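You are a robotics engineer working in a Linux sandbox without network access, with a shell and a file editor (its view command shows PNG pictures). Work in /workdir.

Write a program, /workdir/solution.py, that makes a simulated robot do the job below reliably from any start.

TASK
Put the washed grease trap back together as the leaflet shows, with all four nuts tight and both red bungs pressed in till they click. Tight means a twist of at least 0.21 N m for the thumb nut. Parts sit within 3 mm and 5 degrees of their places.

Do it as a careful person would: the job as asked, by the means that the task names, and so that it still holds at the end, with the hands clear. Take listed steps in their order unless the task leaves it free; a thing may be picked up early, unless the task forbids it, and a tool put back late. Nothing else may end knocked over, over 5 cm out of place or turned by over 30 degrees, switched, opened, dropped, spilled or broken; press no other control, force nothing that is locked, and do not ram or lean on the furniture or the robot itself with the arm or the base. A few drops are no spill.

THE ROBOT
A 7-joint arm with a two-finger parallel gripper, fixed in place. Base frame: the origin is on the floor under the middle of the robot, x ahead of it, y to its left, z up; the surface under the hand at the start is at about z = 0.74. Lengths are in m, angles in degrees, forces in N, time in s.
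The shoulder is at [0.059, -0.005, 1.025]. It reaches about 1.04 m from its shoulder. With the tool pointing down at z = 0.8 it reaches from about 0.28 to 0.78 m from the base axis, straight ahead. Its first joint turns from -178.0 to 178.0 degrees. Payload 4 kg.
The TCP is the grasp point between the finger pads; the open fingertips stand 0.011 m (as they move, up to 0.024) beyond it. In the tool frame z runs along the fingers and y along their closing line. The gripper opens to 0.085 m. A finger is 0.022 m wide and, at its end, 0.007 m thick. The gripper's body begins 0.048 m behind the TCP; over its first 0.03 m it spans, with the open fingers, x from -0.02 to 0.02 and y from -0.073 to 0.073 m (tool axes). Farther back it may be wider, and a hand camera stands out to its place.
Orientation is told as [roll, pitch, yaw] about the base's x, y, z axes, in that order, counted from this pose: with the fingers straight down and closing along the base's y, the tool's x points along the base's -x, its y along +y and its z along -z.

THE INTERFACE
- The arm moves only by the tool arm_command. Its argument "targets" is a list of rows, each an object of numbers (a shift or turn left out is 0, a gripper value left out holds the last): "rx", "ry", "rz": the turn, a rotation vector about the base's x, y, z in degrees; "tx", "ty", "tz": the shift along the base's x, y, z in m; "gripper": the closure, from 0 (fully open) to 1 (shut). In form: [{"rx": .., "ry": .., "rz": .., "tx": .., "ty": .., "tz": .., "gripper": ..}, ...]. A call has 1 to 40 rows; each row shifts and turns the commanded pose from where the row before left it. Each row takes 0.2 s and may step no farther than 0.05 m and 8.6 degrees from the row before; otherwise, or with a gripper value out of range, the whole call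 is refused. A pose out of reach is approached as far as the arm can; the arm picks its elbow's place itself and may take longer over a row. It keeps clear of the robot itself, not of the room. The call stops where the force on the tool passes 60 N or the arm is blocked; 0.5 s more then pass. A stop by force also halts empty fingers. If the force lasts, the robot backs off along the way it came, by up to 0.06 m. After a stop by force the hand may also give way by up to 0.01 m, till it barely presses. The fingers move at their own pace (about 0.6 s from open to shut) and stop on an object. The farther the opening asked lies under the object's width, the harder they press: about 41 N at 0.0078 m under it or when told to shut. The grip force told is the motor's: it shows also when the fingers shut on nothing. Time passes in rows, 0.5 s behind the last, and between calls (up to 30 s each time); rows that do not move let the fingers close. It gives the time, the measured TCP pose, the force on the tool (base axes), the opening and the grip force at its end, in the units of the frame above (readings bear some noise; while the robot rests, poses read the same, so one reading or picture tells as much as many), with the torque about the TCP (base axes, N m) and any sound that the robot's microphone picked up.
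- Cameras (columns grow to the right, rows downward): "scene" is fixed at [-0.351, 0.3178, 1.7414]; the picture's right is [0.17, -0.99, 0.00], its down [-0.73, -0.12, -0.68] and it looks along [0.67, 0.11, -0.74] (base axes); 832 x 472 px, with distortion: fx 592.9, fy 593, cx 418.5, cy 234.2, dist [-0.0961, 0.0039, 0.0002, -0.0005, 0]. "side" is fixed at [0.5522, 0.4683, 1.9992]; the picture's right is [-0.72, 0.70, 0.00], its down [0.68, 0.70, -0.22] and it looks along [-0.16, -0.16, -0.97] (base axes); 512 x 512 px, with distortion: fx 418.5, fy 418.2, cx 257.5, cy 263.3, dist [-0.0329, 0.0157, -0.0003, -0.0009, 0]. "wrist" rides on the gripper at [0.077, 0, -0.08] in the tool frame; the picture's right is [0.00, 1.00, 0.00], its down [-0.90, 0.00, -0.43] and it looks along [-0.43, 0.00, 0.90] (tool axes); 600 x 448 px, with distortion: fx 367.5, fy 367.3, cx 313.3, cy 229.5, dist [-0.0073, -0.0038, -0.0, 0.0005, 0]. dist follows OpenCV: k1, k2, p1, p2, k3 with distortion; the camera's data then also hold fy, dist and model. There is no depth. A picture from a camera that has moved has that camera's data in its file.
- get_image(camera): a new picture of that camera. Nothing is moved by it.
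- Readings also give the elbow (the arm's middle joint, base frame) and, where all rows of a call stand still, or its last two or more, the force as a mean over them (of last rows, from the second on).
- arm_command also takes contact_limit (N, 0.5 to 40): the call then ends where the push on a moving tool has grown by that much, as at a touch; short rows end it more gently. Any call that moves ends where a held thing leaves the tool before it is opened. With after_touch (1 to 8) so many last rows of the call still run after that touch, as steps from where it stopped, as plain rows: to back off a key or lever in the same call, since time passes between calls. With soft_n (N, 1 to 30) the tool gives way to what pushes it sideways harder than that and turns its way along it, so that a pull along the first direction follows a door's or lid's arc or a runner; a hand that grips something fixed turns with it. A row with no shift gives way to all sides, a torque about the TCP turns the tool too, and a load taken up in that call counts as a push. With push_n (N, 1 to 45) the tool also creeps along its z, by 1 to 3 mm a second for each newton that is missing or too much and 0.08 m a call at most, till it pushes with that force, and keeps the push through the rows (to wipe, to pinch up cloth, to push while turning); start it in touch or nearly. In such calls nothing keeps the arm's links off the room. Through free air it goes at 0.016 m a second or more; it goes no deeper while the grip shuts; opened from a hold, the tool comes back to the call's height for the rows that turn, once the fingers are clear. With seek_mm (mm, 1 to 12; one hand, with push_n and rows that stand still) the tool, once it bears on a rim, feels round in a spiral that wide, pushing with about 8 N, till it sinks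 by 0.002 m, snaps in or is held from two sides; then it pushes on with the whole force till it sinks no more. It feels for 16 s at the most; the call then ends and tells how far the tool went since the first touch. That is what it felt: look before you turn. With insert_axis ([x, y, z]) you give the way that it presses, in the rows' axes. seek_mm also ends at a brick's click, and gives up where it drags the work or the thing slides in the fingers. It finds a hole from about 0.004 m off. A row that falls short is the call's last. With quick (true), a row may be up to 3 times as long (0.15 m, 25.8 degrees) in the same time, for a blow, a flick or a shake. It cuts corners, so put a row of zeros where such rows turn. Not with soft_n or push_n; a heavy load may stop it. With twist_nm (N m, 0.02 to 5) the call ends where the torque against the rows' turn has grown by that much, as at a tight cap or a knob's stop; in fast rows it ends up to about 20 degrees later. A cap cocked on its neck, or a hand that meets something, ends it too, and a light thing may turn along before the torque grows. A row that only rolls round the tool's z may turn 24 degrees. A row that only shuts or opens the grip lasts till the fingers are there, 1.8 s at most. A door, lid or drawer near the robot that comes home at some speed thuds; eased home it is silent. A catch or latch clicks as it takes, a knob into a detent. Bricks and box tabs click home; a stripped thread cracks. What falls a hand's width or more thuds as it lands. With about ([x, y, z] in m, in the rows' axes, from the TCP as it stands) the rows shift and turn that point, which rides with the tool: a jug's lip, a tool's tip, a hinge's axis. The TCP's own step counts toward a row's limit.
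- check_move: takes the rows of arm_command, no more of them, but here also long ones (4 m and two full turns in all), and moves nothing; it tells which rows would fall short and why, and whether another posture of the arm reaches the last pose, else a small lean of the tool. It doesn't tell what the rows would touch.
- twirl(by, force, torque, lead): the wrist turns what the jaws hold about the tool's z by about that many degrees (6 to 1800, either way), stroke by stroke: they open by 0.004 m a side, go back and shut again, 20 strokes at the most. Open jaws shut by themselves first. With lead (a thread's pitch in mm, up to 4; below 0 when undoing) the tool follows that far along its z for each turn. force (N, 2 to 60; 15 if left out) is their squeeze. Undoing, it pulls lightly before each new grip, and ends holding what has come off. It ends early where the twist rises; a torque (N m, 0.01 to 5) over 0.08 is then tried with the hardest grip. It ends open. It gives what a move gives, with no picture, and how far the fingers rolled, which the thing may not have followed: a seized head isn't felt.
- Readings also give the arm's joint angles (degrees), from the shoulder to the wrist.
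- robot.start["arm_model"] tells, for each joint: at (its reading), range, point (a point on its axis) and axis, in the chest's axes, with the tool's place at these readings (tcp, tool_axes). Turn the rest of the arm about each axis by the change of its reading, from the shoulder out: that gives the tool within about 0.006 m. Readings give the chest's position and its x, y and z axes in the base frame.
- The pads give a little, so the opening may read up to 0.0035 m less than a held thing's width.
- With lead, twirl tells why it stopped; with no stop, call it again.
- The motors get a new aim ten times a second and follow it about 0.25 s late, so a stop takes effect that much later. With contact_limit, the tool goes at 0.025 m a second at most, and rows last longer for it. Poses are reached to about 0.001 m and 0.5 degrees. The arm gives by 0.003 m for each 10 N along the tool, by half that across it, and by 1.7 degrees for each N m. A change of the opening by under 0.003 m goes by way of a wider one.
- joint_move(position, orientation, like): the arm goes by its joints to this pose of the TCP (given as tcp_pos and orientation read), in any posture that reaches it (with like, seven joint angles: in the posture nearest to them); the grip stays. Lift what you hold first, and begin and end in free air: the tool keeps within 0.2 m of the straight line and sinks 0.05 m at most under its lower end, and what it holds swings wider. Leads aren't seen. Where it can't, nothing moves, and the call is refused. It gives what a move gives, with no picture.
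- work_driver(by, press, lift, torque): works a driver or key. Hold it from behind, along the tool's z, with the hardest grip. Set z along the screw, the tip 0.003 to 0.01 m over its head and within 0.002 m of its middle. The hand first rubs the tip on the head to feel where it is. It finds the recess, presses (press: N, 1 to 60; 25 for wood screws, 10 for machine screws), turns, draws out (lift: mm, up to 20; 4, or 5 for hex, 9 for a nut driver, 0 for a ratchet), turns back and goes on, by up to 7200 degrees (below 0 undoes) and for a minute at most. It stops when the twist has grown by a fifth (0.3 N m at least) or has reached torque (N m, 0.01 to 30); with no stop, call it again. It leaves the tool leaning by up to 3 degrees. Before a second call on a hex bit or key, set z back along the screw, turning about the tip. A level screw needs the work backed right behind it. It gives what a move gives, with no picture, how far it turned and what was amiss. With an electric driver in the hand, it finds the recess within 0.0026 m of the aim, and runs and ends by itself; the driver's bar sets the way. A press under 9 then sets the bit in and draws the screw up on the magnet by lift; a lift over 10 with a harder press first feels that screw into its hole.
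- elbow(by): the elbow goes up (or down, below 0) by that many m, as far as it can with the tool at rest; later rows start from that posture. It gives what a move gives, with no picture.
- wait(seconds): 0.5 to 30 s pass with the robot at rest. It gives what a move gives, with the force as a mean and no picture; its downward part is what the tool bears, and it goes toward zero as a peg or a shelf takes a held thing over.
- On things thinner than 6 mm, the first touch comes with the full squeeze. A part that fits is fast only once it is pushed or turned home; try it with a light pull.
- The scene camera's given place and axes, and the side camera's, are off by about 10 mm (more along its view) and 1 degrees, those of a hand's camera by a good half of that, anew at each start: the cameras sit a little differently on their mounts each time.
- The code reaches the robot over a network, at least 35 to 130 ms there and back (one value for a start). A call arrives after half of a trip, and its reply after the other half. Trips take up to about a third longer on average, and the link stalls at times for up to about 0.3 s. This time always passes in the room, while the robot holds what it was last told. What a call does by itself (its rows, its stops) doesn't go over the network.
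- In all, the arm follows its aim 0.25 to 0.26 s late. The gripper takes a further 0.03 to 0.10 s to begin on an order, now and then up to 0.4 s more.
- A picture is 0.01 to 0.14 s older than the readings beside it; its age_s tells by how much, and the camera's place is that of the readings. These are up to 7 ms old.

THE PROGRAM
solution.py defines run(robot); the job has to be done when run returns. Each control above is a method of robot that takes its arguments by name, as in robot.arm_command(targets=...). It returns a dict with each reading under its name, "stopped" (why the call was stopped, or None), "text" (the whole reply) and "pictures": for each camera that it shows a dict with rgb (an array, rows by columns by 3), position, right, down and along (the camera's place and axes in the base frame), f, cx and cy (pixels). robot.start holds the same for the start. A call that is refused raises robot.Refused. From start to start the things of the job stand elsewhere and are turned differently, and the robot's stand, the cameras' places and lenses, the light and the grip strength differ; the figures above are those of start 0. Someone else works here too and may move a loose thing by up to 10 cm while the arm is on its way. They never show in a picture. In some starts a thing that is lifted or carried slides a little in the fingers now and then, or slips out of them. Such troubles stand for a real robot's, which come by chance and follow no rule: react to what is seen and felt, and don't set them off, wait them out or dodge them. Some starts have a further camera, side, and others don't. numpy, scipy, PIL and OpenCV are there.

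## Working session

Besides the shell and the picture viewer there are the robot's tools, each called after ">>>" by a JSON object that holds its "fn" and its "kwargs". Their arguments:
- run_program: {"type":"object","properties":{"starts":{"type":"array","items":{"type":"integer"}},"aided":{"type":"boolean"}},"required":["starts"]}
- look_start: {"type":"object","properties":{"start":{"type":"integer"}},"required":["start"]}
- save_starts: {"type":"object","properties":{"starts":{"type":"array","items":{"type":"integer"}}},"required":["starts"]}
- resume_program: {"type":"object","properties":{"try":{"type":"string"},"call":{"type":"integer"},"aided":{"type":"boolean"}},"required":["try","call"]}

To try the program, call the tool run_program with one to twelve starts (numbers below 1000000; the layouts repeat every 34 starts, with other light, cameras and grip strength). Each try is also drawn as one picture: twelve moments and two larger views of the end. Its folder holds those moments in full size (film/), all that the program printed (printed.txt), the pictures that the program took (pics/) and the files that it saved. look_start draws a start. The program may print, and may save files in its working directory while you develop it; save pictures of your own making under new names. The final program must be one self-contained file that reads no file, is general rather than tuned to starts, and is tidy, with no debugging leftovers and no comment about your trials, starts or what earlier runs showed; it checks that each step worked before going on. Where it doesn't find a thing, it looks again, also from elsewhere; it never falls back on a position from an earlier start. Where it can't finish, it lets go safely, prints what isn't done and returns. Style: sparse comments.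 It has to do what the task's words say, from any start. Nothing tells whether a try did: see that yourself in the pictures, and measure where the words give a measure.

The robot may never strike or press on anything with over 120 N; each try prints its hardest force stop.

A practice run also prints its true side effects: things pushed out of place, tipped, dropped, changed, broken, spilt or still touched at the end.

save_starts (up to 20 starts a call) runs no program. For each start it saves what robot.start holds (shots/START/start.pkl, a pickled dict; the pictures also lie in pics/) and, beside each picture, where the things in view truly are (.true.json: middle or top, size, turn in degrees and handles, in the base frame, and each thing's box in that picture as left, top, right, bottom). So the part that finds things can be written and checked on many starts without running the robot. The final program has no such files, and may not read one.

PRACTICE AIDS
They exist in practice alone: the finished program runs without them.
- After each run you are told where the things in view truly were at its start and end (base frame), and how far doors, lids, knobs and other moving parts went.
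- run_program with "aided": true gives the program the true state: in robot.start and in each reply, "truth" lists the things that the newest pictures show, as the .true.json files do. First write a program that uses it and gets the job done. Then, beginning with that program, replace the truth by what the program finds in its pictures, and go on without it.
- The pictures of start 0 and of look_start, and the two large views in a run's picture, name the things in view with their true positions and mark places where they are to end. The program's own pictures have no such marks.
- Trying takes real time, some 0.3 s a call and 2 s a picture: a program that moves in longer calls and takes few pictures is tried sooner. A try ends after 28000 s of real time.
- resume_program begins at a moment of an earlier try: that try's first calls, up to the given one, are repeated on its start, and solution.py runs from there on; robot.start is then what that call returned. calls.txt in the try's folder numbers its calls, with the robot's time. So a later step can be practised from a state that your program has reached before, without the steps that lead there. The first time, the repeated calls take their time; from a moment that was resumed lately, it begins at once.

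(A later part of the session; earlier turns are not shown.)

```bash
cd /workdir && cat src/e_scene.py
```

```text
# ---------------------------------------------------------------- what stands where

PARTS = {LID: 1, BASKET: 1, ORANGE: 1, BLUE: 1, BLACK: 1, BELL: 1, CARTRIDGE: 1, STANDPIPE: 1, BUNG: 2, NUT: 4, COLLAR: 4}
SIGHT = unit(np.array([-0.33, 0, 0.94]))
SURE = 0.52


class Scene:
    def __init__(self, arm):
        self.arm = arm
        self.bench = self.tank = self.last_view = None
        self.fixtures, self.loose, self.mounted = [], [], []

    def things(self, *but):
        known = [self.tank, *self.fixtures, *self.loose, *self.mounted]
        return [thing for thing in known if thing and thing not in but]

    def look(self):
        self.last_view = self.arm.look()
        return self.last_view

    # ------------------------------------------------------------ getting about

    def routes(self, goal):
        start = self.arm.aim
        yield [start, goal]
        top = max(start[2, 3], goal[2, 3])
        for detour, rise in itertools.product((False, True), (0, 0.03, 0.06, 0.1, 0.15, 0.2, 0.27)):
            ends = [self.arm.drawn_in(raised(pose, top + rise - pose[2, 3])) for pose in (start, goal)]
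            if detour:
                hub = shift([*apply(self.bench.pose, X * 0.15)[:2], top + rise])
                ends.insert(1, hub @ tool_axes(heading(hub[:3, 3] - self.arm.shoulder) + 180))
            yield [start, *ends, goal]

    def route(self, goal, gap):
        balls = np.vstack([hand_balls(gap), hand_balls(self.arm.gap), self.arm.load])
        for corners in self.routes(goal):
            path = [pose for a, b in zip(corners, corners[1:]) if not np.allclose(a, b)
                    for pose in (*self.arm.blend(a, b), b)] or [goal]
            between = [shift((b[:3, 3] - a[:3, 3]) / 2) @ a for a, b in zip([self.arm.aim, *path], path)]
            bend = self.arm.posture(np.array(path))[1]
            room = clearance([self.arm.aim, *between, *path], balls, self.things())
            if bend.min() > 8 and bend.max() < 114 and room.min() >= min(0.016, room[0], room[-1]) - 2 * MM:
                return path
        return None

    def travel(self, goal, gap=None):
        for _ in range(3):
            path = self.route(self.arm.leaned(goal), self.arm.gap if gap is None else gap)
            if path is None:
                raise Failed("there is no clear way")
            stop = self.arm.follow(path, gap, rest=2)
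            if not stop:
                return
        raise Failed(f"the arm was stopped ({stop})")

    # ------------------------------------------------------------ choosing views

    def viewpoint(self, target, distance, yaw, tilt):
        mount = inverse(self.last_view.tool) @ self.last_view.pose
        return shift(target) @ tool_axes(yaw, tilt) @ shift(-SIGHT * distance - mount[:3, 3])

    def sightings(self, tool, points, screens):
        """Which points the camera would see from a tool pose, and from which directions."""
        view = self.last_view
        eye = (tool @ inverse(view.tool) @ view.pose)[:3, 3]
        seen = view.shows(apply(view.tool @ inverse(tool), points), ())
        for thing in screens:
            if seen.any():
                seen[seen] = ~thing.hides(points[seen], eye)
        return seen * ramp(norm(eye - points), 0.75, 0.3) * unit(eye - points)[:, 2], unit(eye - points)

    def explore(self, points, views, distance=0.3, ignore=None):
        """Adds the view that shows most of the points that the views so far show poorly."""
        screens = [thing for thing in self.things(self.bench, ignore) if thing.shape.height > 0.04]
        past = [self.sightings(view.tool, points, screens) for view in views]
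        need = np.prod([np.ones(len(points))] + [1 - 0.75 * worth for worth, _ in past], axis=0)
        targets, left = [need @ points / need.sum()], need.copy()
        for _ in range(4 if np.ptp(points, axis=0).max() > 0.1 else 0):
            targets.append(points[left.argmax()])
            left *= ramp(norm(points - targets[-1]), 0.05, 0.2)
        poses = np.array([self.viewpoint(target, distance + back, yaw, tilt) for target in targets
                          for back, yaw, tilt in grid((0, 0.1), range(0, 360, 30), (-45, -25, -5, 15))])
        poses = poses[self.arm.strain(poses) < 2.5]
        if len(poses):
            poses = poses[clearance(poses, np.vstack([hand_balls(WIDE), self.arm.load]), self.things()) > 0.02]

        def gain(pose):
            worth, sight = self.sightings(pose, points, screens)
            for old_worth, old_sight in past:
                worth = worth * np.where(old_worth > 0, ramp(norm(sight - old_sight), -0.05, 0.35), 1)
            return worth @ need * (1 - norm(turn_between(self.arm.aim, pose)) / 600)

        for pose in sorted((pose for pose in poses if pose[2, 3] > TABLE + 0.15), key=gain, reverse=True)[:6]:
            try:
                self.travel(pose, None if len(self.arm.load) else WIDE)
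            except Failed:
                continue
            views.append(self.look())
            return

    # ------------------------------------------------------------ the first survey

    def table_bearing(self):
        """Where the green trays lie, as seen from the shoulder."""
        view = View(self.arm.robot.start["pictures"]["scene"], Camera(), self.arm.pose, self.arm.gap)
        rgb = view.rgb + 4
        green = (rgb[..., 1] > 1.15 * np.maximum(rgb[..., 0], rgb[..., 2])) & (rgb[..., 1] > 45)
        rows, columns = np.nonzero(cv2.erode(green.astype(np.uint8), np.ones((3, 3))))
        rays = np.c_[columns, rows, np.ones(len(rows))] @ (view.pose[:3, :3] @ np.linalg.inv(view.lens)).T
        spots = view.pose[:3, 3] + rays * (TABLE - view.pose[2, 3]) / rays[:, 2:] - self.arm.shoulder
        spots = spots[norm(spots) < 1.1]
        if len(spots) < 200:
            return heading(self.arm.pose[:3, 3] - self.arm.shoulder)
        return np.percentile(heading(spots.T), [3, 97]).mean()

    def overview(self, bearing):
        stops = [(-30, 60), (0, 60), (30, 60), (30, 300), (0, 300), (-30, 300)]
        self.arm.follow([raised(self.arm.aim, max(0.0, 1.15 - self.arm.aim[2, 3]))], WIDE)
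        views = []
        for side, yaw in stops[::-1 if self.arm.reading["joint angles"][6] > 0 else 1]:
            self.travel(stand(*self.arm.shoulder[:2], 1.19, bearing + side) @ shift(X * 0.42) @ tool_axes(yaw))
            views.append(self.look())
        return views

    def circle_tank(self):
        target, views = apply(self.tank.pose, Z * RIM * MM), []
        stops = [(315, 10), (215, -40), (180, -45), (145, -40), (45, 10)]
        for yaw, tilt in stops[::1 if self.arm.reading["joint angles"][6] > 0 else -1]:
            yaw += heading(target - self.arm.shoulder)
            poses = [self.viewpoint(target, 0.33, yaw, tilt + np.sign(tilt) * more) for more in range(0, 25, 4)]
            pose = next((pose for pose in poses if self.arm.strain(pose) < 2.5), poses[0])
            self.travel(self.arm.drawn_in(raised(pose, max(0.0, 1.05 - pose[2, 3]))), WIDE)
            views.append(self.look())
        return views

    def find_tank(self, sweep):
        tanks = [Thing(TANK, pose) for pose in sweep.best(TANK, np.eye(4), 3)]
        tanks = [tank for tank in tanks if colour_share(tank, sweep.views) > 0.3]
        if not tanks:
            raise Failed("the tank is not to be seen")
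        return tanks[0]

    def gauge(self, views):
        """Settles the camera's seat, the tank's pose and which end of the tank is which."""
        camera, trials = self.arm.camera, []
        for slide in (0, -0.028, 0.028):
            camera.offset = np.eye(4)
            trials.append((*calibrate(Thing(TANK, self.tank.pose @ shift(X * slide)), views), camera.offset))
        self.tank, score, camera.offset = max(trials, key=lambda trial: trial[1])
        for view in views:
            view.mask_fingers()
        ends = [support(Thing(FITTINGS, self.tank.pose @ turn(Z * yaw)), views, [self.tank]) for yaw in (0, 180)]
        log("gauge", score, ends, self.tank.place, camera.offset[:3, 3] / MM)  #DBG
        self.tank.pose = self.tank.pose @ turn(Z * 180 * np.argmax(ends))
        return score > 0.55 and max(ends) > 0.4

    def find_leaflet(self, views):
        sweep, found = Sweep(views, self.bench.pose @ shift(X * 0.62), (0.2, 0.45), 2 * MM, 2), []
        for height in LEAFLET_RULES[1:]:
            rule = apply(LEAFLET_LEAN, X * height * MM)
            for pose in sweep.best(RULE, shift(Z * rule[2]), 2, range(-30, 31)):
                face = Sweep(views, pose @ shift(-rule) @ LEAFLET_LEAN, (0.3, 0.4), 2 * MM, 2)
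                found += face.find(LEAFLET, [np.eye(4)], [self.tank], 1, [0])
        log("leaflet", [score for _, score in found])  #DBG
        return [thing for thing, _ in sorted(found, key=lambda pair: -pair[1])[:1]]

    def find_trays(self, views):
        sweep = Sweep(views, self.bench.pose @ shift(X * 0.3), (0.36, 0.66), 2 * MM, 2, self.things(self.bench))
        found = [pair for shape in TRAYS for pair in sweep.find(shape, [np.eye(4)], self.things(), 8)]
        for tray, score in sorted(found, key=lambda pair: -pair[1] * pair[0].shape.extent):
            tray.pose = raised(tray.pose, TABLE - tray.place[2])
            floor = apply(tray.pose, tray.shape.skin[:, :3] * 0.6)
            if score > 0.4 and all(other.distance(floor).min() > 0 for other in self.trays()):
                log("tray", TRAYS.index(tray.shape), tray.place, score)  #DBG
                self.fixtures.append(tray)

    def survey(self):
        bearing = self.table_bearing()
        views = self.overview(bearing)
        self.arm.camera.balance(views)
        for _ in range(3):
            for view in views:
                view.mask_fingers(25)
            sweep = Sweep(views, stand(0, 0, TABLE, bearing) @ shift(X * 0.5), (0.55, 0.85), 2.5 * MM, 2)
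            benches = [fit(Thing(BENCH, pose), views, freedom(pose[:3, 3], (10, 10, 0), Z), reaches=(16, 10, 6))
                       for pose in sweep.best(BENCH, np.eye(4), 3, range(-25, 26))]
            if not benches:
                raise Failed("the table is not to be seen")
            self.bench, self.tank = benches[0][0], self.find_tank(sweep)
            self.fixtures = [self.bench]
            views += self.circle_tank()
            for view in views:
                view.mask_fingers(25)
            if self.gauge(views):
                break
        else:
            raise Failed("the tank could not be measured")
        benches = [fit(bench, views, freedom(bench.place, (10, 10, 0), Z), [self.tank], (10, 5, 3)) for bench, _ in benches]
        self.bench.pose = max(benches, key=lambda pair: pair[1])[0].pose
        log("bench", [score for _, score in benches], self.bench.place, heading(self.bench.pose[:, 0]))  #DBG
        self.fixtures += self.find_leaflet(views)
        self.take_stock(PARTS, views)
        self.find_trays(views)

    # ------------------------------------------------------------ finding the parts

    def trays(self):
        return [thing for thing in self.fixtures if thing.shape in TRAYS]

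    def floor_at(self, place):
        return self.tank.place[2] + 4 * MM * any(tray.distance(np.r_[place[:2], TABLE + 2 * MM]) < 0 for tray in self.trays())

    def missing(self, shape):
        return PARTS[shape] - sum(thing.shape is shape for thing in self.loose + self.mounted)

    def spot_parts(self, shapes, views, patch, half):
        for big in (True, False):
            screens = [thing for thing in self.things() if thing.shape in (TANK, BASKET, ORANGE, BLACK)]
            sweep = Sweep(views, patch, half, 2 * MM, 2) if big else Sweep(views, patch, half, screens=screens)
            for shape in (shape for shape in shapes if bool(shape.period) == big and self.missing(shape)):
                rests = [shift(Z * floor * MM) for floor in ((16, 10) if shape is LID else (4,) if big else (0, 4))]
                for thing, score in sweep.find(shape, rests, self.things(), self.missing(shape)):
                    log("spot", shape.name, thing.place, score)  #DBG
                    if score > SURE:
                        self.loose.append(thing)
        return not any(map(self.missing, shapes))

    def take_stock(self, shapes, views):
        """Looks over the whole table, into ever more corners, until no part of these shapes is missing."""
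        cells = apply(self.bench.pose, grid(np.arange(0.01, 0.62, 0.03), np.arange(-0.57, 0.58, 0.03), [0.012]))
        cells = cells[norm(cells - self.arm.shoulder) < 0.98]
        for thing in self.things(*self.trays()):
            cells = cells[thing.distance(cells) > 0.008]
        for _ in range(12):
            if views and self.spot_parts(shapes, views, self.bench.pose @ shift(X * 0.32), (0.38, 0.66)):
                return
            self.explore(cells, views)

    def find_again(self, thing):
        """Forgets where a part was and looks for it, first near by."""
        log("find again", thing.shape.name)  #DBG
        self.loose = [other for other in self.loose if other is not thing]
        patch, views = shift([*thing.place[:2], TABLE]), []
        cells = apply(patch, np.vstack([circle(6) * 0.04, circle(12) * 0.1]) + Z * 0.015)
        for count in range(5):
            self.explore(cells, views, 0.26 + thing.shape.extent / 2)
            if count and views and self.spot_parts([thing.shape], views, patch, [0.15 + thing.shape.extent] * 2):
                return
        self.take_stock([thing.shape], views)

    def refine(self, thing, views):
        """The thing as the views show it, standing on what is under it, or None if it is no longer there."""
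        others = self.things(thing)
        seen, _ = fit(thing, views, leeway(thing) if thing.shape.period else freedom(thing.place, (3, 3, 0)), others, (8, 4))
        if thing.shape is not LID and abs(seen.place[2] - self.floor_at(seen.place)) < 3 * MM:
            seen.pose = raised(seen.pose, self.floor_at(seen.place) - seen.place[2])
            seen, _ = fit(seen, views, np.delete(leeway(seen), 2, axis=1), others)
        score = support(seen, views[-1:], others) * (0.4 + 0.6 * colour_share(seen, views, others, 0.8))
        log("refine", thing.shape.name, (seen.place - thing.place) / MM, slant(seen.pose), score, seen)  #DBG
        return seen if score > 0.4 else None

    def confirm(self, thing, views, needed=1):
        """Whether a part sits at its pose, as judged from at least so many views."""
        for _ in range(4):
            seen, score = fit(thing, views, leeway(thing, 0.4), self.things())
            score *= 0.4 + 0.6 * colour_share(seen, views, self.things(), 0.8)
            log("CHECK", thing.shape.name, (seen.place - thing.place) / MM, slant(seen.pose), score, seen)  #DBG
            if len(views) >= needed and score > 0.4 and norm(seen.place - thing.place) < 2.8 * MM and slant(seen.pose) < 4:
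                return True
            self.explore(apply(thing.pose, thing.shape.edges[::4, :3]), views, 0.2 + thing.shape.extent)
        return False

    def move_tank(self, change):
        for thing in (self.tank, *self.mounted):
            thing.pose = change @ thing.pose

    def track_tank(self, views, screens=(), reaches=(8, 4, 3)):
        """Follows the tank if the views show that it has shifted; false if they do not show it where it was."""
        top = next((thing for thing in self.mounted if thing.shape is LID), self.tank)
        others = [*self.things(top), *screens]
        seen, score = fit(top, views, freedom(top.place, (2, 2, 0), (0, 0, 0.7)), others, reaches)
        change = seen.pose @ inverse(top.pose)
        studs = apply(self.tank.pose, np.c_[STUDS, np.zeros(4)] * MM)
        moved = norm(apply(change, studs) - studs).max()
        log("track", (seen.place - top.place)[:2] / MM, moved / MM, score, support(top, views, others))  #DBG
        if score > 0.45 and moved > 1.3 * MM and score > support(top, views, others) + 0.04:
            self.move_tank(change)
        return score > 0.45

    def find_tank_again(self):
        top, views = next((thing for thing in self.mounted if thing.shape is LID), self.tank), []
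        rim = apply(self.tank.pose, grid((-0.2, 0, 0.2), (-0.1, 0.1), [RIM * MM]))
        for count in range(6):
            self.explore(rim, views, 0.33)
            if count and views:
                sweep = Sweep(views, top.pose, (0.33, 0.3), 2 * MM, 2)
                for pose in [top.pose, *sweep.best(top.shape, np.eye(4), 3, range(-60, 61, 2))]:
                    seen, score = fit(Thing(top.shape, pose), views, freedom(pose[:3, 3], (4, 4, 0), 2 * Z), (), (8, 4, 3))
                    log("tank again", (seen.place - top.place) / MM, score)  #DBG
                    if score > 0.64:
                        return self.move_tank(seen.pose @ inverse(top.pose))
        raise Failed("the tank is not to be seen")
```

```bash
cd /workdir && cat src/f_hand.py
```

```text
# ---------------------------------------------------------------- ways to hold the parts

class Hold:
    """Where the pads meet a part (mm): its width there, the band of heights that bears and the fingertips' heights."""

    def __init__(self, width, band, tips, yaw=0, slides=(0,), rolls=(0,)):
        self.width, self.band, self.tips = width * MM, np.array(band) * MM, np.array(tips) * MM
        self.yaw, self.slides, self.rolls = yaw, np.array(slides) * MM, rolls

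    def grasp(self, tilt, tip, slide=0.0, roll=0.0):
        """The tool's pose in the part's frame, with the bearing patch of the pads on the part's axis."""
        axes = tool_axes(0, tilt, roll)
        pad = apply(axes, grid(np.linspace(-11, 11, 12) * MM, [0], tip_length(self.width) - np.arange(37) * MM))
        lift = tip - pad[:, 2].min()
        patch = pad[(pad[:, 2] + lift >= self.band[0]) & (pad[:, 2] + lift <= self.band[1])].mean(0)
        return turn(Z * self.yaw) @ shift((slide - patch[0], -patch[1], lift)) @ axes


PLATE_SLIDES = (0, -20, 20, -40, 40)
HOLDS = {
    STANDPIPE: Hold(31.7, (0, 66), (40, 48)),
    CARTRIDGE: Hold(25, (72, 88), (66,)),
    BELL: Hold(15.6, (44, 66), (46.5,)),
    ORANGE: Hold(4, (0, 102), (74, 82), 90, PLATE_SLIDES),
    BLUE: Hold(4, (0, 102), (82, 88), 90),
    BLACK: Hold(4, (78, 102), (82, 88), 90, PLATE_SLIDES),
    BASKET: Hold(5.8, (94, 100), (80,), 90, rolls=(0, -15, 15, -30, 30)),
    LID: Hold(9.4, (34, 43), (20,), rolls=(0, -15, 15, -30, 30)),
    COLLAR: Hold(17.5, (0, 9), (1.3, 3.5), slides=(0, -6.5, 6.5)),
    NUT: Hold(27.5, (4, 15), (1.8, 5, 9)),
    BUNG: Hold(31.3, (9, 21), (8.5, 11, 15)),
}
TILTS = (0, -8, 8, -16, 16, -24, 24, -32, 32, -40, 40, -48)
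SPARES = (18 * MM, 7 * MM)
LET_GO = 5 * MM


def spins(shape):
    return np.array([turn(Z * yaw) for yaw in range(0, 360, shape.period or 10)])


def crowding(room):
    return np.where(room > 0, 30 * ramp(room, 8 * MM, 0) ** 2 + 3 * ramp(room, 0.02, 0), np.inf)


class Seat:
    """Where a part belongs (mm, in its base's frame) and at which heights above that it may catch on the way down."""

    def __init__(self, shape, base, x, y, z, gates, mark=None):
        self.shape, self.base, self.mark = shape, base, mark
        self.local, self.gates = shift(np.array([x, y, z]) * MM), np.array(gates) * MM

    @property
    def pose(self):
        return self.base.pose @ self.local

    @property
    def hover(self):
        return self.gates[0] + 12 * MM


def nudges_for(seat):
    """Small shifts to try, nearest first, where a part catches on its way in."""
    if seat.shape in (ORANGE, BLUE, BLACK):
        steps = [(x, y, yaw) for size in (1, 2) for x, y, yaw in
                 size * np.array([(0, 1.8, 0), (0, -1.8, 0), (2, 0, 0), (-2, 0, 0), (0, 0, 1.5), (0, 0, -1.5)])]
    else:
        size = 1.2 if seat.mark or seat.shape is LID else 2
        steps = [*circle(6) * size, *circle(12) * 2 * size]
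        if seat.shape is LID:
            steps[6:6] = [(*step[:2], yaw) for step in (0 * X, *circle(4) * size) for yaw in (-0.5, 0.5)]
    return [seat.pose @ stand(x * MM, y * MM, 0, yaw) @ inverse(seat.pose) for x, y, yaw in [0 * X, *steps]]


# ---------------------------------------------------------------- picking and placing

class Hand:
    def __init__(self, scene):
        self.scene, self.arm = scene, scene.arm
        self.shape = self.grip = self.trace = None

    def costs(self, poses, heights, balls, things):
        """How awkward it is to come straight down to each tool pose; infinite where it cannot be done."""
        top = raised(poses, max(heights))
        cost = self.arm.strain(poses, 5 * MM) + self.arm.strain(top, 0.04) / 2
        cost += np.maximum(norm(self.arm.wrist(top)) - FARTHEST, 0) / MM
        fine = np.isfinite(cost)
        if fine.any():
            path = np.concatenate([raised(poses[fine], height) for height in heights])
            cost[fine] += crowding(clearance(path, balls, things, 0.02).reshape(len(heights), -1).min(0))
        return cost

    def placing_costs(self, seat, grasp):
        poses = seat.pose @ spins(seat.shape) @ grasp
        balls = hand_balls(HOLDS[seat.shape].width + 2 * LET_GO * (seat.shape is NUT))
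        cost = self.costs(poses, np.linspace(0, seat.hover, int(seat.hover / 0.03) + 2), balls, self.scene.things())
        if seat.shape is NUT and seat.mark:
            room = np.array([turning_room(cost, index) for index in range(len(cost))])
            cost = np.where(room >= 50, 1500 / (np.minimum(room, 240) + 1), np.inf)
        return poses, cost

    def plan(self, thing, seat):
        """The best grasp that serves both to take a thing and to seat it: cost, pose in its frame and opening."""
        hold, others = HOLDS[thing.shape], self.scene.things(thing)
        best = (np.inf, None, None)

        def oddness(kind):
            tilt, tip, slide, roll = kind
            return abs(tilt) * (0.2 if tilt > 0 else 0.12) + abs(roll) * 0.2 + (abs(slide) * 0.6 + tip - hold.tips[0]) / MM

        for kind in sorted(grid(TILTS, hold.tips, hold.slides, hold.rolls), key=oddness):
            if oddness(kind) >= best[0]:
                break
            grasp = hold.grasp(*kind)
            base = oddness(kind) + self.placing_costs(seat, grasp)[1].min()
            for extra, spare in zip((0, 4), SPARES):
                if base + extra < best[0]:
                    grasps = spins(thing.shape) @ grasp
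                    balls = np.vstack([hand_balls(hold.width + spare), hand_balls(hold.width)])
                    cost = base + extra + self.costs(thing.pose @ grasps, (0, 0.012, 0.035, 0.06), balls, others)
                    if cost.min() < best[0]:
                        best = (cost.min(), grasps[cost.argmin()], hold.width + spare)
                        thing.kind = kind  #DBG
        return best

    def pick(self, thing, grasp, opening):
        """Takes a thing; false if it turns out not to be where it was."""
        arm, scene = self.arm, self.scene
        scene.travel(raised(thing.pose @ grasp, 0.06), opening)
        views = []
        for height in (0.03, 0, 0):
            views.append(scene.look())
            seen = scene.refine(thing, views)
            if not seen or norm(seen.place - thing.place) > 5 * MM:
                return self.back_off(0.07)
            thing.pose = seen.pose
            goal = raised(thing.pose @ grasp, height)
            if norm(goal[:3, 3] - arm.pose[:3, 3]) > 0.7 * MM and arm.feel(goal, 4, 2):
                return self.back_off(0.07)
        arm.set_gap(0)
        if abs(arm.gap - HOLDS[thing.shape].width) > 2.5 * MM:
            arm.set_gap(opening)
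            return self.back_off(0.07)
        scene.loose.remove(thing)
        self.shape = thing.shape
        self.carry(self.squeezed(thing, inverse(grasp)))
        self.trace = traced(self.held(), scene.look())
        log("grip", arm.gap / MM, self.grip[:3, 3] / MM, len(self.trace.edges), self.held())  #DBG
        arm.follow([raised(arm.aim, 0.02), raised(arm.aim, 0.05)], step=0.015)
        return True

    def carry(self, grip):
        arm, balls, self.grip = self.arm, self.shape.balls, grip
        arm.load, arm.foot = np.c_[apply(grip, balls[:, :3]), balls[:, 3]], grip[:3, 3]
        arm.least_gap = HOLDS[self.shape].width / 2

    def squeezed(self, thing, planned):
        """The part's pose in the hand, once the pads have centred and squared it."""
        pinch = Z * HOLDS[thing.shape].band[1]
        drift = apply(inverse(self.arm.pose) @ thing.pose, pinch) - apply(planned, pinch)
        rock = turn_between(planned, inverse(self.arm.pose) @ thing.pose)
        return shift(drift * (1, 0, 1)) @ swing(apply(planned, pinch), rock * Y) @ planned

    def back_off(self, height):
        self.arm.follow([raised(self.arm.aim, height)], step=0.02, rest=2)
        return False

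    def held(self):
        return Thing(self.shape, self.arm.pose @ self.grip)

    def tool_for(self, target, height=0.0):
        return raised(target, height) @ inverse(self.grip)

    def height_over(self, target):
        return self.held().place[2] - target[2, 3]

    def check_grip(self):
        """Follows the part if it has slid between the pads; returns the view."""
        view = self.scene.look()
        pinch, across = apply(view.tool, Z * 0.014), view.tool[:3, 1]
        moves = freedom(pinch, (0.4, 0.3, 2), (0.3, 1, 0.3), np.c_[unit(np.cross(across, Z)), across, Z])

        def tried(drop, rock, size=1.0):
            start = raised(swing(pinch, across * rock) @ self.held().pose, -drop * MM)
            return fit(Thing(self.trace, start), [view], moves * size, (), (5, 3))

        best, score = _, still = tried(0, 0, np.array([0.3, 1, 0.06, 1, 0.1, 1]))
        for drop, rock in itertools.product((0, 2, -2, 4, 6, 8, 11, 14), (0, -4, 4, -9, 9)):
            seen, worth = tried(drop, rock)
            if worth > max(score + 0.02, still + 0.15):
                best, score = seen, worth
        log("in hand", (best.place - self.held().place) / MM, slant(best.pose), still, score, self.held())  #DBG
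        if score > still:
            self.carry(inverse(view.tool) @ best.pose)
            log("SLID", self.held())  #DBG
        return view

    def bring(self, seat):
        """Carries the held part over its seat; returns the pose that it is to end in."""
        scene = self.scene
        for _ in range(3):
            poses, cost = self.placing_costs(seat, inverse(self.grip))
            if not np.isfinite(cost.min()):
                raise Failed("it cannot be put in place the way it is held")
            cost += [norm(turn_between(self.arm.aim, pose)) / 200 for pose in poses]
            over = raised(poses[cost.argmin()], seat.hover)
            if seat.mark:
                over = self.arm.drawn_in(shift(Z * 0.012 - unit(over[:3, 0] * (1, 1, 0)) * 0.035) @ over)
            scene.travel(over)
            view = self.check_grip()
            if seat.base is not scene.tank or self.shape is LID or scene.track_tank([view], [self.held()]):
                break
            log("TANK LOST")  #DBG
            scene.find_tank_again()
        if seat.mark:
            self.aim_at_mark(seat, view)
        return seat.pose @ spins(seat.shape)[cost.argmin()]

    def aim_at_mark(self, seat, view):
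        mark = Thing(seat.mark, seat.pose @ shift(-Z * (seat.mark.height if seat.mark is COLLAR else seat.local[2, 3])))
        seen, score = fit(mark, [view], freedom(mark.place, (0.8, 0.8, 0)), [self.held()], (7, 4, 3))
        log("mark", (seen.place - mark.place) / MM, score)  #DBG
        if score > 0.4:
            seat.local = inverse(seat.base.pose) @ shift(seen.place - mark.place) @ seat.pose

    def lower(self, target, seat, near=2.5 * MM):
        """Lets the part down until it bears, feeling about where it catches; returns the target as it was found."""
        arm = self.arm
        for gate, floor in zip(seat.gates, [*(seat.gates[1:] + 7 * MM), -3 * MM]):
            if self.height_over(target) > gate + 3 * MM:
                arm.settle(self.tool_for(target, gate + 3 * MM))
            for limit in (4, 8, 8, 9):
                if not arm.feel(self.tool_for(target, floor), limit):
                    break
                if self.height_over(target) > near:
                    self.check_grip()
                if self.height_over(target) <= near:
                    return target
                log("caught at", self.height_over(target) / MM, arm.force, self.held())  #DBG
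                if self.height_over(target) > gate - 8 * MM and not seat.mark:
                    target = self.peck(target, nudges_for(seat))
                elif self.height_over(target) > gate - 5 * MM and limit > 4:
                    target = self.seek(target)
        return target

    def seek(self, target):
        arm = self.arm
        arm.follow([], rest=3, push_n=8, seek_mm=4, insert_axis=[0, 0, -1])
        arm.aim = raised(arm.pose, -2 * MM * (not arm.reading["stopped"]))
        arm.follow([raised(arm.aim, 2 * MM)])
        arm.relax()
        log("seek", (self.held().place - target[:3, 3]) / MM, arm.force, self.held())  #DBG
        arm.aim = arm.pose
        return shift((self.held().place - target[:3, 3]) * (1, 1, 0)) @ target

    def peck(self, target, nudges):
        arm, height = self.arm, self.height_over(target)
        for nudge in nudges:
            trial = nudge @ target
            arm.follow([raised(arm.aim, 3 * MM), self.tool_for(trial, height + 3 * MM)], rest=2)
            arm.settle(self.tool_for(trial, height + 2 * MM))
            arm.feel(self.tool_for(trial, height - 4 * MM), 5)
            if self.height_over(target) < height - 2.5 * MM:
                log("pecked in", (trial[:3, 3] - target[:3, 3]) / MM, turn_between(target, trial))  #DBG
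                return trial
        raise Failed("it does not go in")

    def release(self):
        thing, self.shape = self.held(), None
        self.arm.unload()
        self.arm.set_gap(HOLDS[thing.shape].width + LET_GO)
        return thing

    def free_seats(self, shape):
        """Clear spots on the table or a tray where a part can be stood, the handiest first."""
        scene = self.scene
        cells = apply(scene.bench.pose, grid(np.arange(0.08, 0.5, 0.02), np.arange(-0.5, 0.51, 0.02), [0.01]))
        footprint = norm(shape.solids[:, 3:5]).max() if shape.period else shape.solids[:, 3].max()
        low = np.min([thing.distance(cells, TABLE + 6 * MM) for thing in scene.things()], axis=0) - footprint
        high = np.min([thing.distance(cells + Z * 0.06, TABLE + 0.03) for thing in scene.things()], axis=0)
        cost = np.abs(norm((cells - self.arm.shoulder)[:, :2]) - 0.48) - 2 * np.minimum(high, 0.12) - 4 * np.minimum(low, 0.03)
        for tray in scene.trays():
            if tray.shape is not TRAYS[-1]:
                low[tray.distance(cells - Z * 8 * MM) < 0] = 0
        return [Seat(shape, Thing(BENCH, shift([*cell[:2], scene.floor_at(cell)])), 0, 0, 0, [20])
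                for cell in cells[low > 0.01][np.argsort(cost[low > 0.01])]]


def turning_room(cost, index):
    """Degrees that the hand can turn clockwise from one of evenly spaced yaws."""
    clear = np.roll(cost, -index - 1)[::-1] < 25
    return (np.argmin(np.r_[clear, False]) - 1) * 360 / len(cost)
```

```bash
cd /workdir && cat src/g_job.py src/z_debug.py tools/build.py tools/pr.sh tools/op.sh
```

```text
# ---------------------------------------------------------------- the thumb nuts

PITCH = 1.25 * MM
TIGHT = 0.21


class NutDriver:
    """Runs one nut down its stud in strokes about the stud's axis, leaning where the arm is short."""

    def __init__(self, hand, seat):
        self.hand, self.arm, self.seat = hand, hand.arm, seat
        self.place = None

    def turned(self, angle, sink=0.0):
        count = int(abs(angle) / 8.2) + 1
        return [raised(swing(self.place, -Z * angle * t) @ self.arm.aim, -sink * t) for t in np.arange(1, count + 1) / count]

    def room(self):
        poses = np.array([swing(self.place, -Z * angle) @ self.arm.aim for angle in range(10, 271, 10)])
        clear = np.isfinite(self.arm.strain(poses)) & (clearance(poses, hand_balls(0.036), self.hand.scene.things()) > MM)
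        return 10 * int(np.argmin(np.r_[clear, False]))

    def torque(self):
        arm = self.arm
        return (arm.reading["torque"] + np.cross(arm.pose[:3, 3] - self.place, arm.force))[2]

    def start(self, target):
        """Turns the held nut onto the stud until it withstands a light pull."""
        arm, hand = self.arm, self.hand
        for nudge in nudges_for(self.seat)[:7]:
            trial = nudge @ target
            if self.place is not None:
                hand.back_off(0.012)
                hand.check_grip()
                hand.scene.travel(hand.tool_for(trial, 0.02))
            arm.settle(hand.tool_for(trial, 10 * MM))
            if not arm.feel(hand.tool_for(trial, 2 * MM), 3):
                raise Failed("it missed the stud")
            self.place = hand.held().place
            angle = min(self.room(), 150)
            log("nut touch", (self.place - trial[:3, 3]) / MM, angle, hand.held())  #DBG
            arm.follow([raised(arm.aim, -1.7 * MM)], rest=1)
            arm.follow(self.turned(angle, PITCH * angle / 360), rest=1, twist_nm=0.25)
            self.place, height = hand.held().place, arm.pose[2, 3]
            arm.follow([raised(arm.aim, height + 2.5 * MM - arm.aim[2, 3])], rest=2)
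            log("pull", arm.force, (arm.pose[2, 3] - height) / MM, hand.held())  #DBG
            if arm.pose[2, 3] < height + MM:
                arm.follow([raised(arm.aim, -2.5 * MM)])
                return
        raise Failed("it does not take the thread")

    def centre(self):
        nut, scene = Thing(NUT, shift(self.place)), self.hand.scene
        seen, score = fit(nut, [scene.look()], freedom(self.place, (2, 2, 0)), (), (8, 4, 3))
        log("centre", (seen.place - self.place) / MM, score, seen)  #DBG
        if score > 0.45:
            self.place = seen.place

    def stance(self):
        """The grasp, about the nut's foot, from which the longest stroke can be made."""
        options = []
        for tilt in TILTS:
            grasp = HOLDS[NUT].grasp(tilt, MM)
            poses, cost = self.hand.placing_costs(self.seat, grasp)
            options.append((cost.min() + 0.15 * abs(tilt), shift(-self.seat.pose[:3, 3]) @ poses[cost.argmin()]))
        return min(options, key=lambda option: option[0])[1]

    def run_down(self):
        arm, scene, stance = self.arm, self.hand.scene, self.stance()
        self.hand.back_off(0.025)
        scene.travel(raised(shift(self.place) @ stance, 0.025), 0.038)
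        self.centre()
        arm.settle(shift(self.place) @ stance)
        stroke, total = max(30, self.room() // 30 * 30), 0
        while total < 3200:
            idle = self.idle_torque(1)
            arm.set_gap(0.024)
            begin = arm.aim
            stop = arm.follow(self.turned(stroke, PITCH * stroke / 360), twist_nm=0.14)
            angle = stroke if not stop else (10 - turn_between(begin, arm.pose)[2]) % 360 - 10
            resisted = stop or self.torque() - idle > 0.085
            log("stroke", total, angle, self.torque() - idle, arm.force, arm.gap / MM, (self.place[2] - self.seat.pose[2, 3]) / MM, Thing(NUT, shift(self.place)))  #DBG
            total += max(angle, 30)
            self.place = self.place - Z * min(PITCH * angle / 360, max(0.0, self.place[2] - self.seat.pose[2, 3]))
            astray = norm(arm.force[:2]) > 4
            self.go_back(stance, angle)
            if astray:
                self.centre()
                arm.settle(shift(self.place) @ stance)
            if resisted or total > 2000:
                tight, angle = self.tighten(stroke)
                if tight:
                    return
                self.go_back(stance, angle)
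        raise Failed("it does not get tight")

    def go_back(self, stance, angle):
        self.arm.set_gap(0.038)
        self.arm.follow([*self.turned(-angle)[:-1], shift(self.place) @ stance], rest=2)

    def idle_torque(self, count):
        readings = [self.torque()]
        for _ in range(count):
            self.arm.rest()
            readings.append(self.torque())
        return np.mean(readings)

    def tighten(self, stroke):
        """Turns in small steps with the hardest grip; returns whether the nut is tight, and the angle turned."""
        idle, twists, angle = self.idle_torque(5), [0.0, 0.0], 0
        self.arm.set_gap(0)
        while angle + 4 <= min(stroke, 90) and np.mean(twists[-2:]) < TIGHT + 0.08:
            self.arm.follow(self.turned(4))
            twists.append(self.torque() - idle)
            angle += 4
            if angle >= 32 and np.convolve(twists, [0.5, 0.5]).max() < 0.07:
                break
        log("tighten", np.round(twists[2:], 2), self.arm.reading["grip_force"])  #DBG
        self.arm.set_gap(0.038)
        return np.convolve(twists, [0.5, 0.5]).max() > TIGHT + 0.04, angle


# ---------------------------------------------------------------- the job

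def leaflet_steps(tank):
    over_rim = RIM - 7
    steps = [Seat(STANDPIPE, tank, SOCKETS["standpipe"], 0, 7, [over_rim, 18]),
             Seat(CARTRIDGE, tank, SOCKETS["cartridge"], 0, 7, [over_rim, 18]),
             Seat(BELL, tank, SOCKETS["standpipe"], 0, 39, [RIM - 39, 34])]
    steps += [Seat(shape, tank, SLOTS[shape.colour], 0, 7, [over_rim, 93]) for shape in (ORANGE, BLUE, BLACK)]
    steps += [Seat(BASKET, tank, -89.5, 0, 7, [over_rim]), Seat(LID, tank, 0, 0, RIM, [20])]
    steps += [Seat(COLLAR, tank, x, y, RIM + 3, [17], STUD) for x, y in STUDS]
    steps += [Seat(NUT, tank, x, y, RIM + 12, [8], COLLAR) for x, y in STUDS[[0, 3, 1, 2]]]
    return steps + [Seat(BUNG, tank, x, 0, RIM + 1.4, [7], PORT) for x in PORTS]


class Job:
    def __init__(self, robot):
        self.arm = Arm(robot)
        self.scene = Scene(self.arm)
        self.hand = Hand(self.scene)
        self.steps = None

    def fetch(self, seat):
        """Gets a part for the seat into the hand, standing it down on the way if no one grasp serves."""
        scene, hand = self.scene, self.hand
        for _ in range(7):
            if not any(thing.shape is seat.shape for thing in scene.loose):
                scene.take_stock([seat.shape], [])
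            parts = [thing for thing in scene.loose if thing.shape is seat.shape]
            if not parts:
                raise Failed("it is nowhere to be seen")
            for target in [seat, *([] if seat.shape.period else hand.free_seats(seat.shape)[:30:10])]:
                (cost, grasp, opening), thing = min(((hand.plan(part, target), part) for part in parts),
                                                    key=lambda option: option[0][0])
                if np.isfinite(cost):
                    break
            else:
                raise Failed("the hand cannot get at it")
            log("chosen", cost, thing.kind, opening / MM, target is seat, thing.place)  #DBG
            if not hand.pick(thing, grasp, opening):
                scene.find_again(thing)
            elif target is seat:
                return
            else:
                self.stand_down(target)
        raise Failed("it could not be picked up")

    def stand_down(self, seat):
        self.arm.feel(self.hand.tool_for(self.hand.bring(seat), -0.01), 3)
        self.scene.loose.append(self.hand.release())
        self.hand.back_off(0.06)

    def clicked(self):
        return "snap" in self.arm.heard or "click" in self.arm.heard

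    def press_bung(self, target, seat):
        """Pushes the held bung home; if the pads give before it clicks, the shut fingers press on its head."""
        arm, hand = self.arm, self.hand
        target = hand.lower(target, seat, 6 * MM)
        arm.feel(hand.tool_for(target, -6 * MM), 20)
        log("bung", arm.heard, hand.height_over(target) / MM)  #DBG
        hand.release()
        for force in (25, 40):
            if not self.clicked():
                hand.back_off(0.03)
                arm.set_gap(0)
                tips = apply(arm.aim, [(x, 0, tip_length(0)) for x in (-0.01, 0.01)])
                tip = tips.mean(0) if np.ptp(tips[:, 2]) < MM else tips[tips[:, 2].argmin()]
                goal = shift(apply(target, Z * BUNG.height) - tip) @ arm.aim
                arm.settle(raised(goal, 0.01))
                arm.feel(raised(goal, -0.016), force)
                log("pressed", arm.heard, (arm.pose[:3, 3] - goal[:3, 3]) / MM)  #DBG
        return self.clicked()

    def fit_part(self, seat):
        """Seats the held part and lets it go; true if it was felt to be home."""
        hand = self.hand
        target = hand.bring(seat)
        self.arm.heard = ""
        if seat.shape is BUNG:
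            return self.press_bung(target, seat)
        if seat.shape is NUT:
            driver = NutDriver(hand, seat)
            driver.start(target)
            hand.release()
            driver.run_down()
            return True
        height = hand.height_over(hand.lower(target, seat))
        log("seated", height / MM, self.arm.force, hand.held())  #DBG
        hand.release()
        return abs(height) < 2.5 * MM

    def mount(self, seat):
        scene, hand = self.scene, self.hand
        log("=====", seat.shape.name)  #DBG
        for _ in range(5):
            try:
                self.fetch(seat)
                felt = self.fit_part(seat)
            except Slipped:
                log("SLIPPED", hand.held().place, hand.held())  #DBG
                thing = hand.release()
                hand.back_off(0.03)
                scene.find_again(thing)
                continue
            hand.back_off(max(0.07, seat.hover))
            views = [scene.look()]
            thing = Thing(seat.shape, seat.pose)
            if seat.shape is not LID:
                scene.track_tank(views, [thing])
            thing.pose = seat.pose
            if not scene.confirm(thing, views, 1 if felt else 2):
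                log("NOT CONFIRMED")  #DBG
            scene.mounted.append(thing)
            return

    def do(self):
        self.scene.survey()
        self.steps = leaflet_steps(self.scene.tank)
        self.work()

    def work(self):
        while self.steps:
            snapshot(self)  #DBG
            self.mount(self.steps[0])
            self.steps.pop(0)


def run(robot):
    Job(robot).do()
# ================= debug layer
import pickle, time, traceback, base64
class D: robot=None; job=None; calls=0; views=[]; truth=[]; t=0; snaps=[]; pic=None; f=None; hist=[]
RESUME=None
def _true(th):
    c=[t for t in D.truth if th.shape.name.split()[0] in t['name'].split()]
    if not c: return '<?>'
    t=min(c,key=lambda t:norm(th.middle-t['centre']));e=(th.middle-t['centre'])*1000
    return '<err %.1f %.1f %.1f t%d>'%(*e,t['tilt']) if norm(e)<60 else '<far>'
def _fmt(a):
    if isinstance(a,Thing): return _true(a)
    if isinstance(a,(float,np.floating)): return '%.3g'%a if abs(a)>=.1 else '%.3f'%a
    if isinstance(a,(list,tuple,np.ndarray)): return '['+' '.join(_fmt(x) for x in a)+']'
    return str(a)
def log(*a): print('%d v%d %.0fs'%(D.calls,len(D.views)-1,D.t),*map(_fmt,a))
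def trace(arm,rows,limits):
    r=arm.reading;heard=''.join(l for l in r['text'].splitlines() if 'heard' in l)
    D.f.write('%d %.1f n%d %s p%s miss%s %s F%s T%s g%.1f/%.0f j%s %s %s\n'%(D.calls,r['t'],len(rows),limits or '',r['tcp_pos'],np.round((arm.pose[:3,3]-arm.aim[:3,3])*1000,1),np.round(turn_between(arm.aim,arm.pose),1),arm.force,r['torque'],arm.gap*1000,r['grip_force'],np.round(r['joint angles']).astype(int),heard,r['stopped'] or ''))
    s=r['stopped'] or ''
    if heard or (s and 'changed by as much' not in s and 'torque grew' not in s): log('!!',heard,s[:150],arm.force,arm.gap*1000)
def _dump(L): return [(t.shape.name,TRAYS.index(t.shape) if t.shape in TRAYS else 0,t.pose) for t in L if t]
def _load(L):
    S={s.name:s for s in (*PARTS,TANK,LEAFLET,BENCH)}
    return [Thing(TRAYS[i] if n=='tray' else S[n],p) for n,i,p in L]
def keep(arm,view):
    h=D.job.hand
    D.views.append(dict({k:v for k,v in D.pic.items() if k!='rgb'},call=D.calls,tool=view.tool,gap=view.gap,things=_dump(D.job.scene.things()),truth=D.truth,held=h.shape and (h.shape.name,h.grip)))
def snapshot(job):
    s=job.scene
    D.snaps.append(dict(call=D.calls,tank=s.tank.pose,fixtures=_dump(s.fixtures),loose=_dump(s.loose),mounted=_dump(s.mounted),left=len(job.steps),offset=job.arm.camera.offset,white=job.arm.camera.white,aim=job.arm.aim,asked=job.arm.asked_gap,model=D.robot.start['arm_model']))
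class Spy:
    def __init__(s,r): s.r=r;s.start=dict(r.start);s.Refused=r.Refused
    def __getattr__(s,n):
        def f(**k):
            r=getattr(s.r,n)(**k);D.calls+=1;D.t=r.get('t',D.t)
            if r.get('truth'): D.truth=r['truth'];D.hist.append((D.calls,D.t,r.get('tcp_pos'),r.get('orientation'),r.get('finger_gap'),r['truth']))
            if n=='get_image': D.pic=r['pictures'][k['camera']]
            return r
        return f
_init=Job.__init__
def _spy_init(self,robot): D.job=self;_init(self,robot)
Job.__init__=_spy_init
_run=run
def run(robot):
    D.robot=Spy(robot);D.f=open('trace.txt','w');t0=time.time()
    try:
        if RESUME:
            st=pickle.loads(base64.b64decode(RESUME));D.calls=st['call'];D.robot.start=dict(D.robot.wait(seconds=.5),arm_model=st['model'])
            def survey(s):
                a=s.arm;a.camera.offset,a.camera.white,a.aim,a.asked_gap=st['offset'],st['white'],st['aim'],st['asked']
                s.tank=Thing(TANK,st['tank']);s.fixtures,s.loose,s.mounted=(_load(st[k]) for k in ('fixtures','loose','mounted'));s.bench=s.fixtures[0];s.look()
            Scene.survey=survey;steps=leaflet_steps
            globals()['leaflet_steps']=lambda tank:steps(tank)[-st['left']:][:st.get('count',99)]
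        _run(D.robot)
    except Exception: log('EXC',traceback.format_exc())
    D.f.close();c=D.job.arm.camera
    pickle.dump(dict(views=D.views,snaps=D.snaps,offset=c.offset,white=c.white,hist=D.hist),open('log.pkl','wb'))
    print('.'*2600);log('END left',len(D.job.steps or []),'real',time.time()-t0,'cpu',time.process_time())
import glob,sys
def text(debug=False):
    t=''.join(open(f).read() for f in sorted(glob.glob('/workdir/src/[a-y]_*.py')))
    if debug: return t+'\n\n'+open('/workdir/src/z_debug.py').read()
    return ''.join(l for l in t.splitlines(True) if '#DBG' not in l).rstrip()+'\n'
if __name__=='__main__':
    open(sys.argv[2] if len(sys.argv)>2 else '/workdir/solution.py','w').write(text(len(sys.argv)>1 and sys.argv[1]=='debug'))
#!/bin/bash
grep -v '^\.\.\.\.' /workdir/runs/$1/printed.txt | grep -v -E '^\s+[~^]+|^  File|^    | spot | tray ' | cut -c1-${2:-200}
#!/bin/bash
cd /workdir; L=($(ls v/w[0-9]*.pkl | sed 's/[^0-9]//g' | sort -n)); [ $# -gt 0 ] && L=($@); n=$(( (${#L[@]}+1)/2 ))
(python3 tools/offplan.py ${L[@]:0:$n} > /tmp/o1 2>&1 & python3 tools/offplan.py ${L[@]:$n} > /tmp/o2 2>&1; wait); cat /tmp/o1 /tmp/o2 | sed -E 's/ [a-z]{3}[0-9](\([-0-9,]*\))?( |$)/ /g; s/ [a-z]{3}[0-9](\([-0-9,]*\))?( |$)/ /g;s/ blu13 / /' | cut -c1-300
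```

```bash
cd /workdir && python3 tools/build.py debug && python3 -c "import ast;ast.parse(open('solution.py').read())" && python3 -m pyflakes solution.py 2>/dev/null | head; cp -r src v/src_017; df -h /workdir | tail -1; du -sh runs
```

```text
/dev/vda        252G  2.2G   80G   3% /
528M	runs
```

>>> {"fn": "run_program", "kwargs": {"starts": [13,22,18,5,11,24,29,8,0,3], "aided": true}}

```text
start 13: the program ran to its end; ended at 1513 s after 873 calls; force stops 0; side effects: none; picture: runs/017_start13/film.png
truly, at the start (base frame, m): grease trap tank middle [0.507, 0.493, 0.808], turned 57.0 degrees; strainer basket middle [0.595, 0.121, 0.794], turned 45.0 degrees; slotted black baffle middle [0.685, 0.216, 0.795], turned 45.0 degrees; blue weir baffle middle [0.652, 0.182, 0.795], turned 45.0 degrees; orange outlet baffle middle [0.719, 0.25, 0.795], turned 45.0 degrees; enzyme cartridge middle [0.653, 0.362, 0.784], turned -73.0 degrees; white standpipe middle [0.57, 0.024, 0.777], turned -65.0 degrees; grey trap bell middle [0.854, 0.078, 0.773], turned -39.0 degrees; grease trap lid middle [0.31, 0.654, 0.777], turned -129.0 degrees; nylon collar middle [0.393, 0.286, 0.748], turned -85.0 degrees; nylon collar middle [0.361, 0.254, 0.748], turned 30.0 degrees; nylon collar middle [0.328, 0.305, 0.748], turned -96.0 degrees; nylon collar middle [0.397, 0.226, 0.748], turned 16.0 degrees; thumb nut middle [0.383, 0.126, 0.747], turned 150.0 degrees; thumb nut middle [0.33, 0.358, 0.751], turned 134.0 degrees; thumb nut middle [0.287, 0.393, 0.751], turned 3.0 degrees
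truly, at the end (base frame, m): grease trap tank middle [0.507, 0.493, 0.808], turned 57.0 degrees; strainer basket middle [0.459, 0.419, 0.797], turned 57.0 degrees; slotted black baffle middle [0.483, 0.454, 0.798], turned 57.0 degrees; blue weir baffle middle [0.51, 0.496, 0.798], turned 57.0 degrees; orange outlet baffle middle [0.535, 0.536, 0.798], turned 57.0 degrees; enzyme cartridge middle [0.495, 0.476, 0.791], turned -71.0 degrees; white standpipe middle [0.556, 0.569, 0.78], turned -46.0 degrees; grey trap bell middle [0.556, 0.569, 0.812], turned -7.0 degrees; grease trap lid middle [0.507, 0.494, 0.878], turned -123.0 degrees; nylon collar middle [0.539, 0.644, 0.864], turned -120.0 degrees; nylon collar middle [0.383, 0.403, 0.864], turned 32.0 degrees; nylon collar middle [0.632, 0.583, 0.864], turned -153.0 degrees; nylon collar middle [0.475, 0.343, 0.864], turned 37.0 degrees; thumb nut middle [0.475, 0.343, 0.876], turned 48.0 degrees; thumb nut middle [0.383, 0.404, 0.876], turned -44.0 degrees; thumb nut middle [0.539, 0.643, 0.876], turned -87.0 degrees
........................................................................................................................................................................................................................................................................................................................................................................................................................................................................................................................................................................................................................................................................................................................................................................................................................................................................................................................................................................................................................................................................................................................................................................................................................................................................................................................................................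..........................................................................................................................................................................................................................................................................................................................................................................................................................................................................................................................................................................................................................................................................................................................................................................................................................................................................................................................................................................................................................................................................................................................................................................................
873 v135 1513s END left 0 real 1.83e+03 cpu 45.1

start 22: the program ran to its end; ended at 1626 s after 883 calls; force stops 0; side effects: none; picture: runs/017_start22/film.png
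truly, at the start (base frame, m): grease trap tank middle [0.479, 0.536, 0.808], turned -123.0 degrees; strainer basket middle [0.528, 0.154, 0.794], turned -74.0 degrees; slotted black baffle middle [0.65, 0.251, 0.795], turned 45.0 degrees; blue weir baffle middle [0.617, 0.218, 0.795], turned 45.0 degrees; orange outlet baffle middle [0.684, 0.285, 0.795], turned 45.0 degrees; enzyme cartridge middle [0.734, 0.045, 0.784], turned 152.0 degrees; white standpipe middle [0.621, 0.057, 0.777], turned -34.0 degrees; grey trap bell middle [0.621, -0.058, 0.773], turned 80.0 degrees; grease trap lid middle [0.124, 0.703, 0.776], turned 110.0 degrees; nylon collar middle [0.337, 0.32, 0.748], turned 61.0 degrees; nylon collar middle [0.413, 0.246, 0.748], turned 105.0 degrees; nylon collar middle [0.297, 0.284, 0.748], turned 104.0 degrees; nylon collar middle [0.448, 0.307, 0.744], turned 54.0 degrees; thumb nut middle [0.506, 0.297, 0.747], turned 152.0 degrees; thumb nut middle [0.516, 0.355, 0.747], turned 35.0 degrees; thumb nut middle [0.378, 0.293, 0.751], turned -45.0 degrees
truly, at the end (base frame, m): grease trap tank middle [0.479, 0.536, 0.808], turned -123.0 degrees; strainer basket middle [0.528, 0.611, 0.797], turned -123.0 degrees; slotted black baffle middle [0.504, 0.576, 0.798], turned 57.0 degrees; blue weir baffle middle [0.477, 0.533, 0.798], turned 57.0 degrees; orange outlet baffle middle [0.451, 0.495, 0.798], turned 57.0 degrees; enzyme cartridge middle [0.49, 0.554, 0.791], turned -166.0 degrees; white standpipe middle [0.431, 0.461, 0.78], turned 17.0 degrees; grey trap bell middle [0.43, 0.461, 0.812], turned 142.0 degrees; grease trap lid middle [0.479, 0.537, 0.878], turned 57.0 degrees; nylon collar middle [0.51, 0.687, 0.864], turned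 3.0 degrees; nylon collar middle [0.602, 0.627, 0.864], turned -130.0 degrees; nylon collar middle [0.355, 0.445, 0.864], turned 105.0 degrees; nylon collar middle [0.447, 0.387, 0.864], turned 55.0 degrees; thumb nut middle [0.448, 0.386, 0.876], turned 111.0 degrees; thumb nut middle [0.51, 0.686, 0.876], turned -145.0 degrees; thumb nut middle [0.602, 0.627, 0.876], turned 100.0 degrees
......................................................................................................................................................................................................................................................................................................................................................................................................................................................................................................................................................................................................................................................................................................................................................................................................................................................................................................................................................................................................................................................................................................................................................................................................................................................................................................................................................................................................................................................................................................................................................................................................................................................................................................................................................................................................................................................................................................................................................................................................................................................................................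.............................................................................................................................................................................................................................................................................................................................................................................................................................................................
883 v129 1626s END left 0 real 1.9e+03 cpu 36.4

start 18: the program ran to its end; ended at 2024 s after 1228 calls; force stops 0; side effects: none; picture: runs/017_start18/film.png
truly, at the start (base frame, m): grease trap tank middle [0.503, 0.479, 0.808], turned 50.0 degrees; strainer basket middle [0.565, 0.147, 0.794], turned 117.0 degrees; slotted black baffle middle [0.705, 0.253, 0.795], turned 36.0 degrees; blue weir baffle middle [0.667, 0.225, 0.795], turned 36.0 degrees; orange outlet baffle middle [0.744, 0.281, 0.795], turned 36.0 degrees; enzyme cartridge middle [0.834, 0.18, 0.788], turned 154.0 degrees; white standpipe middle [0.694, -0.044, 0.773], turned -45.0 degrees; grey trap bell middle [0.697, 0.09, 0.777], turned -166.0 degrees; grease trap lid middle [0.258, 0.735, 0.777], turned 33.0 degrees; nylon collar middle [0.38, 0.577, 0.744], turned -154.0 degrees; nylon collar middle [0.355, 0.54, 0.744], turned 2.0 degrees; nylon collar middle [0.337, 0.166, 0.744], turned 125.0 degrees; nylon collar middle [0.383, 0.209, 0.748], turned -81.0 degrees; thumb nut middle [0.285, 0.517, 0.747], turned 176.0 degrees; thumb nut middle [0.337, 0.235, 0.751], turned -13.0 degrees; thumb nut middle [0.546, 0.337, 0.747], turned 141.0 degrees
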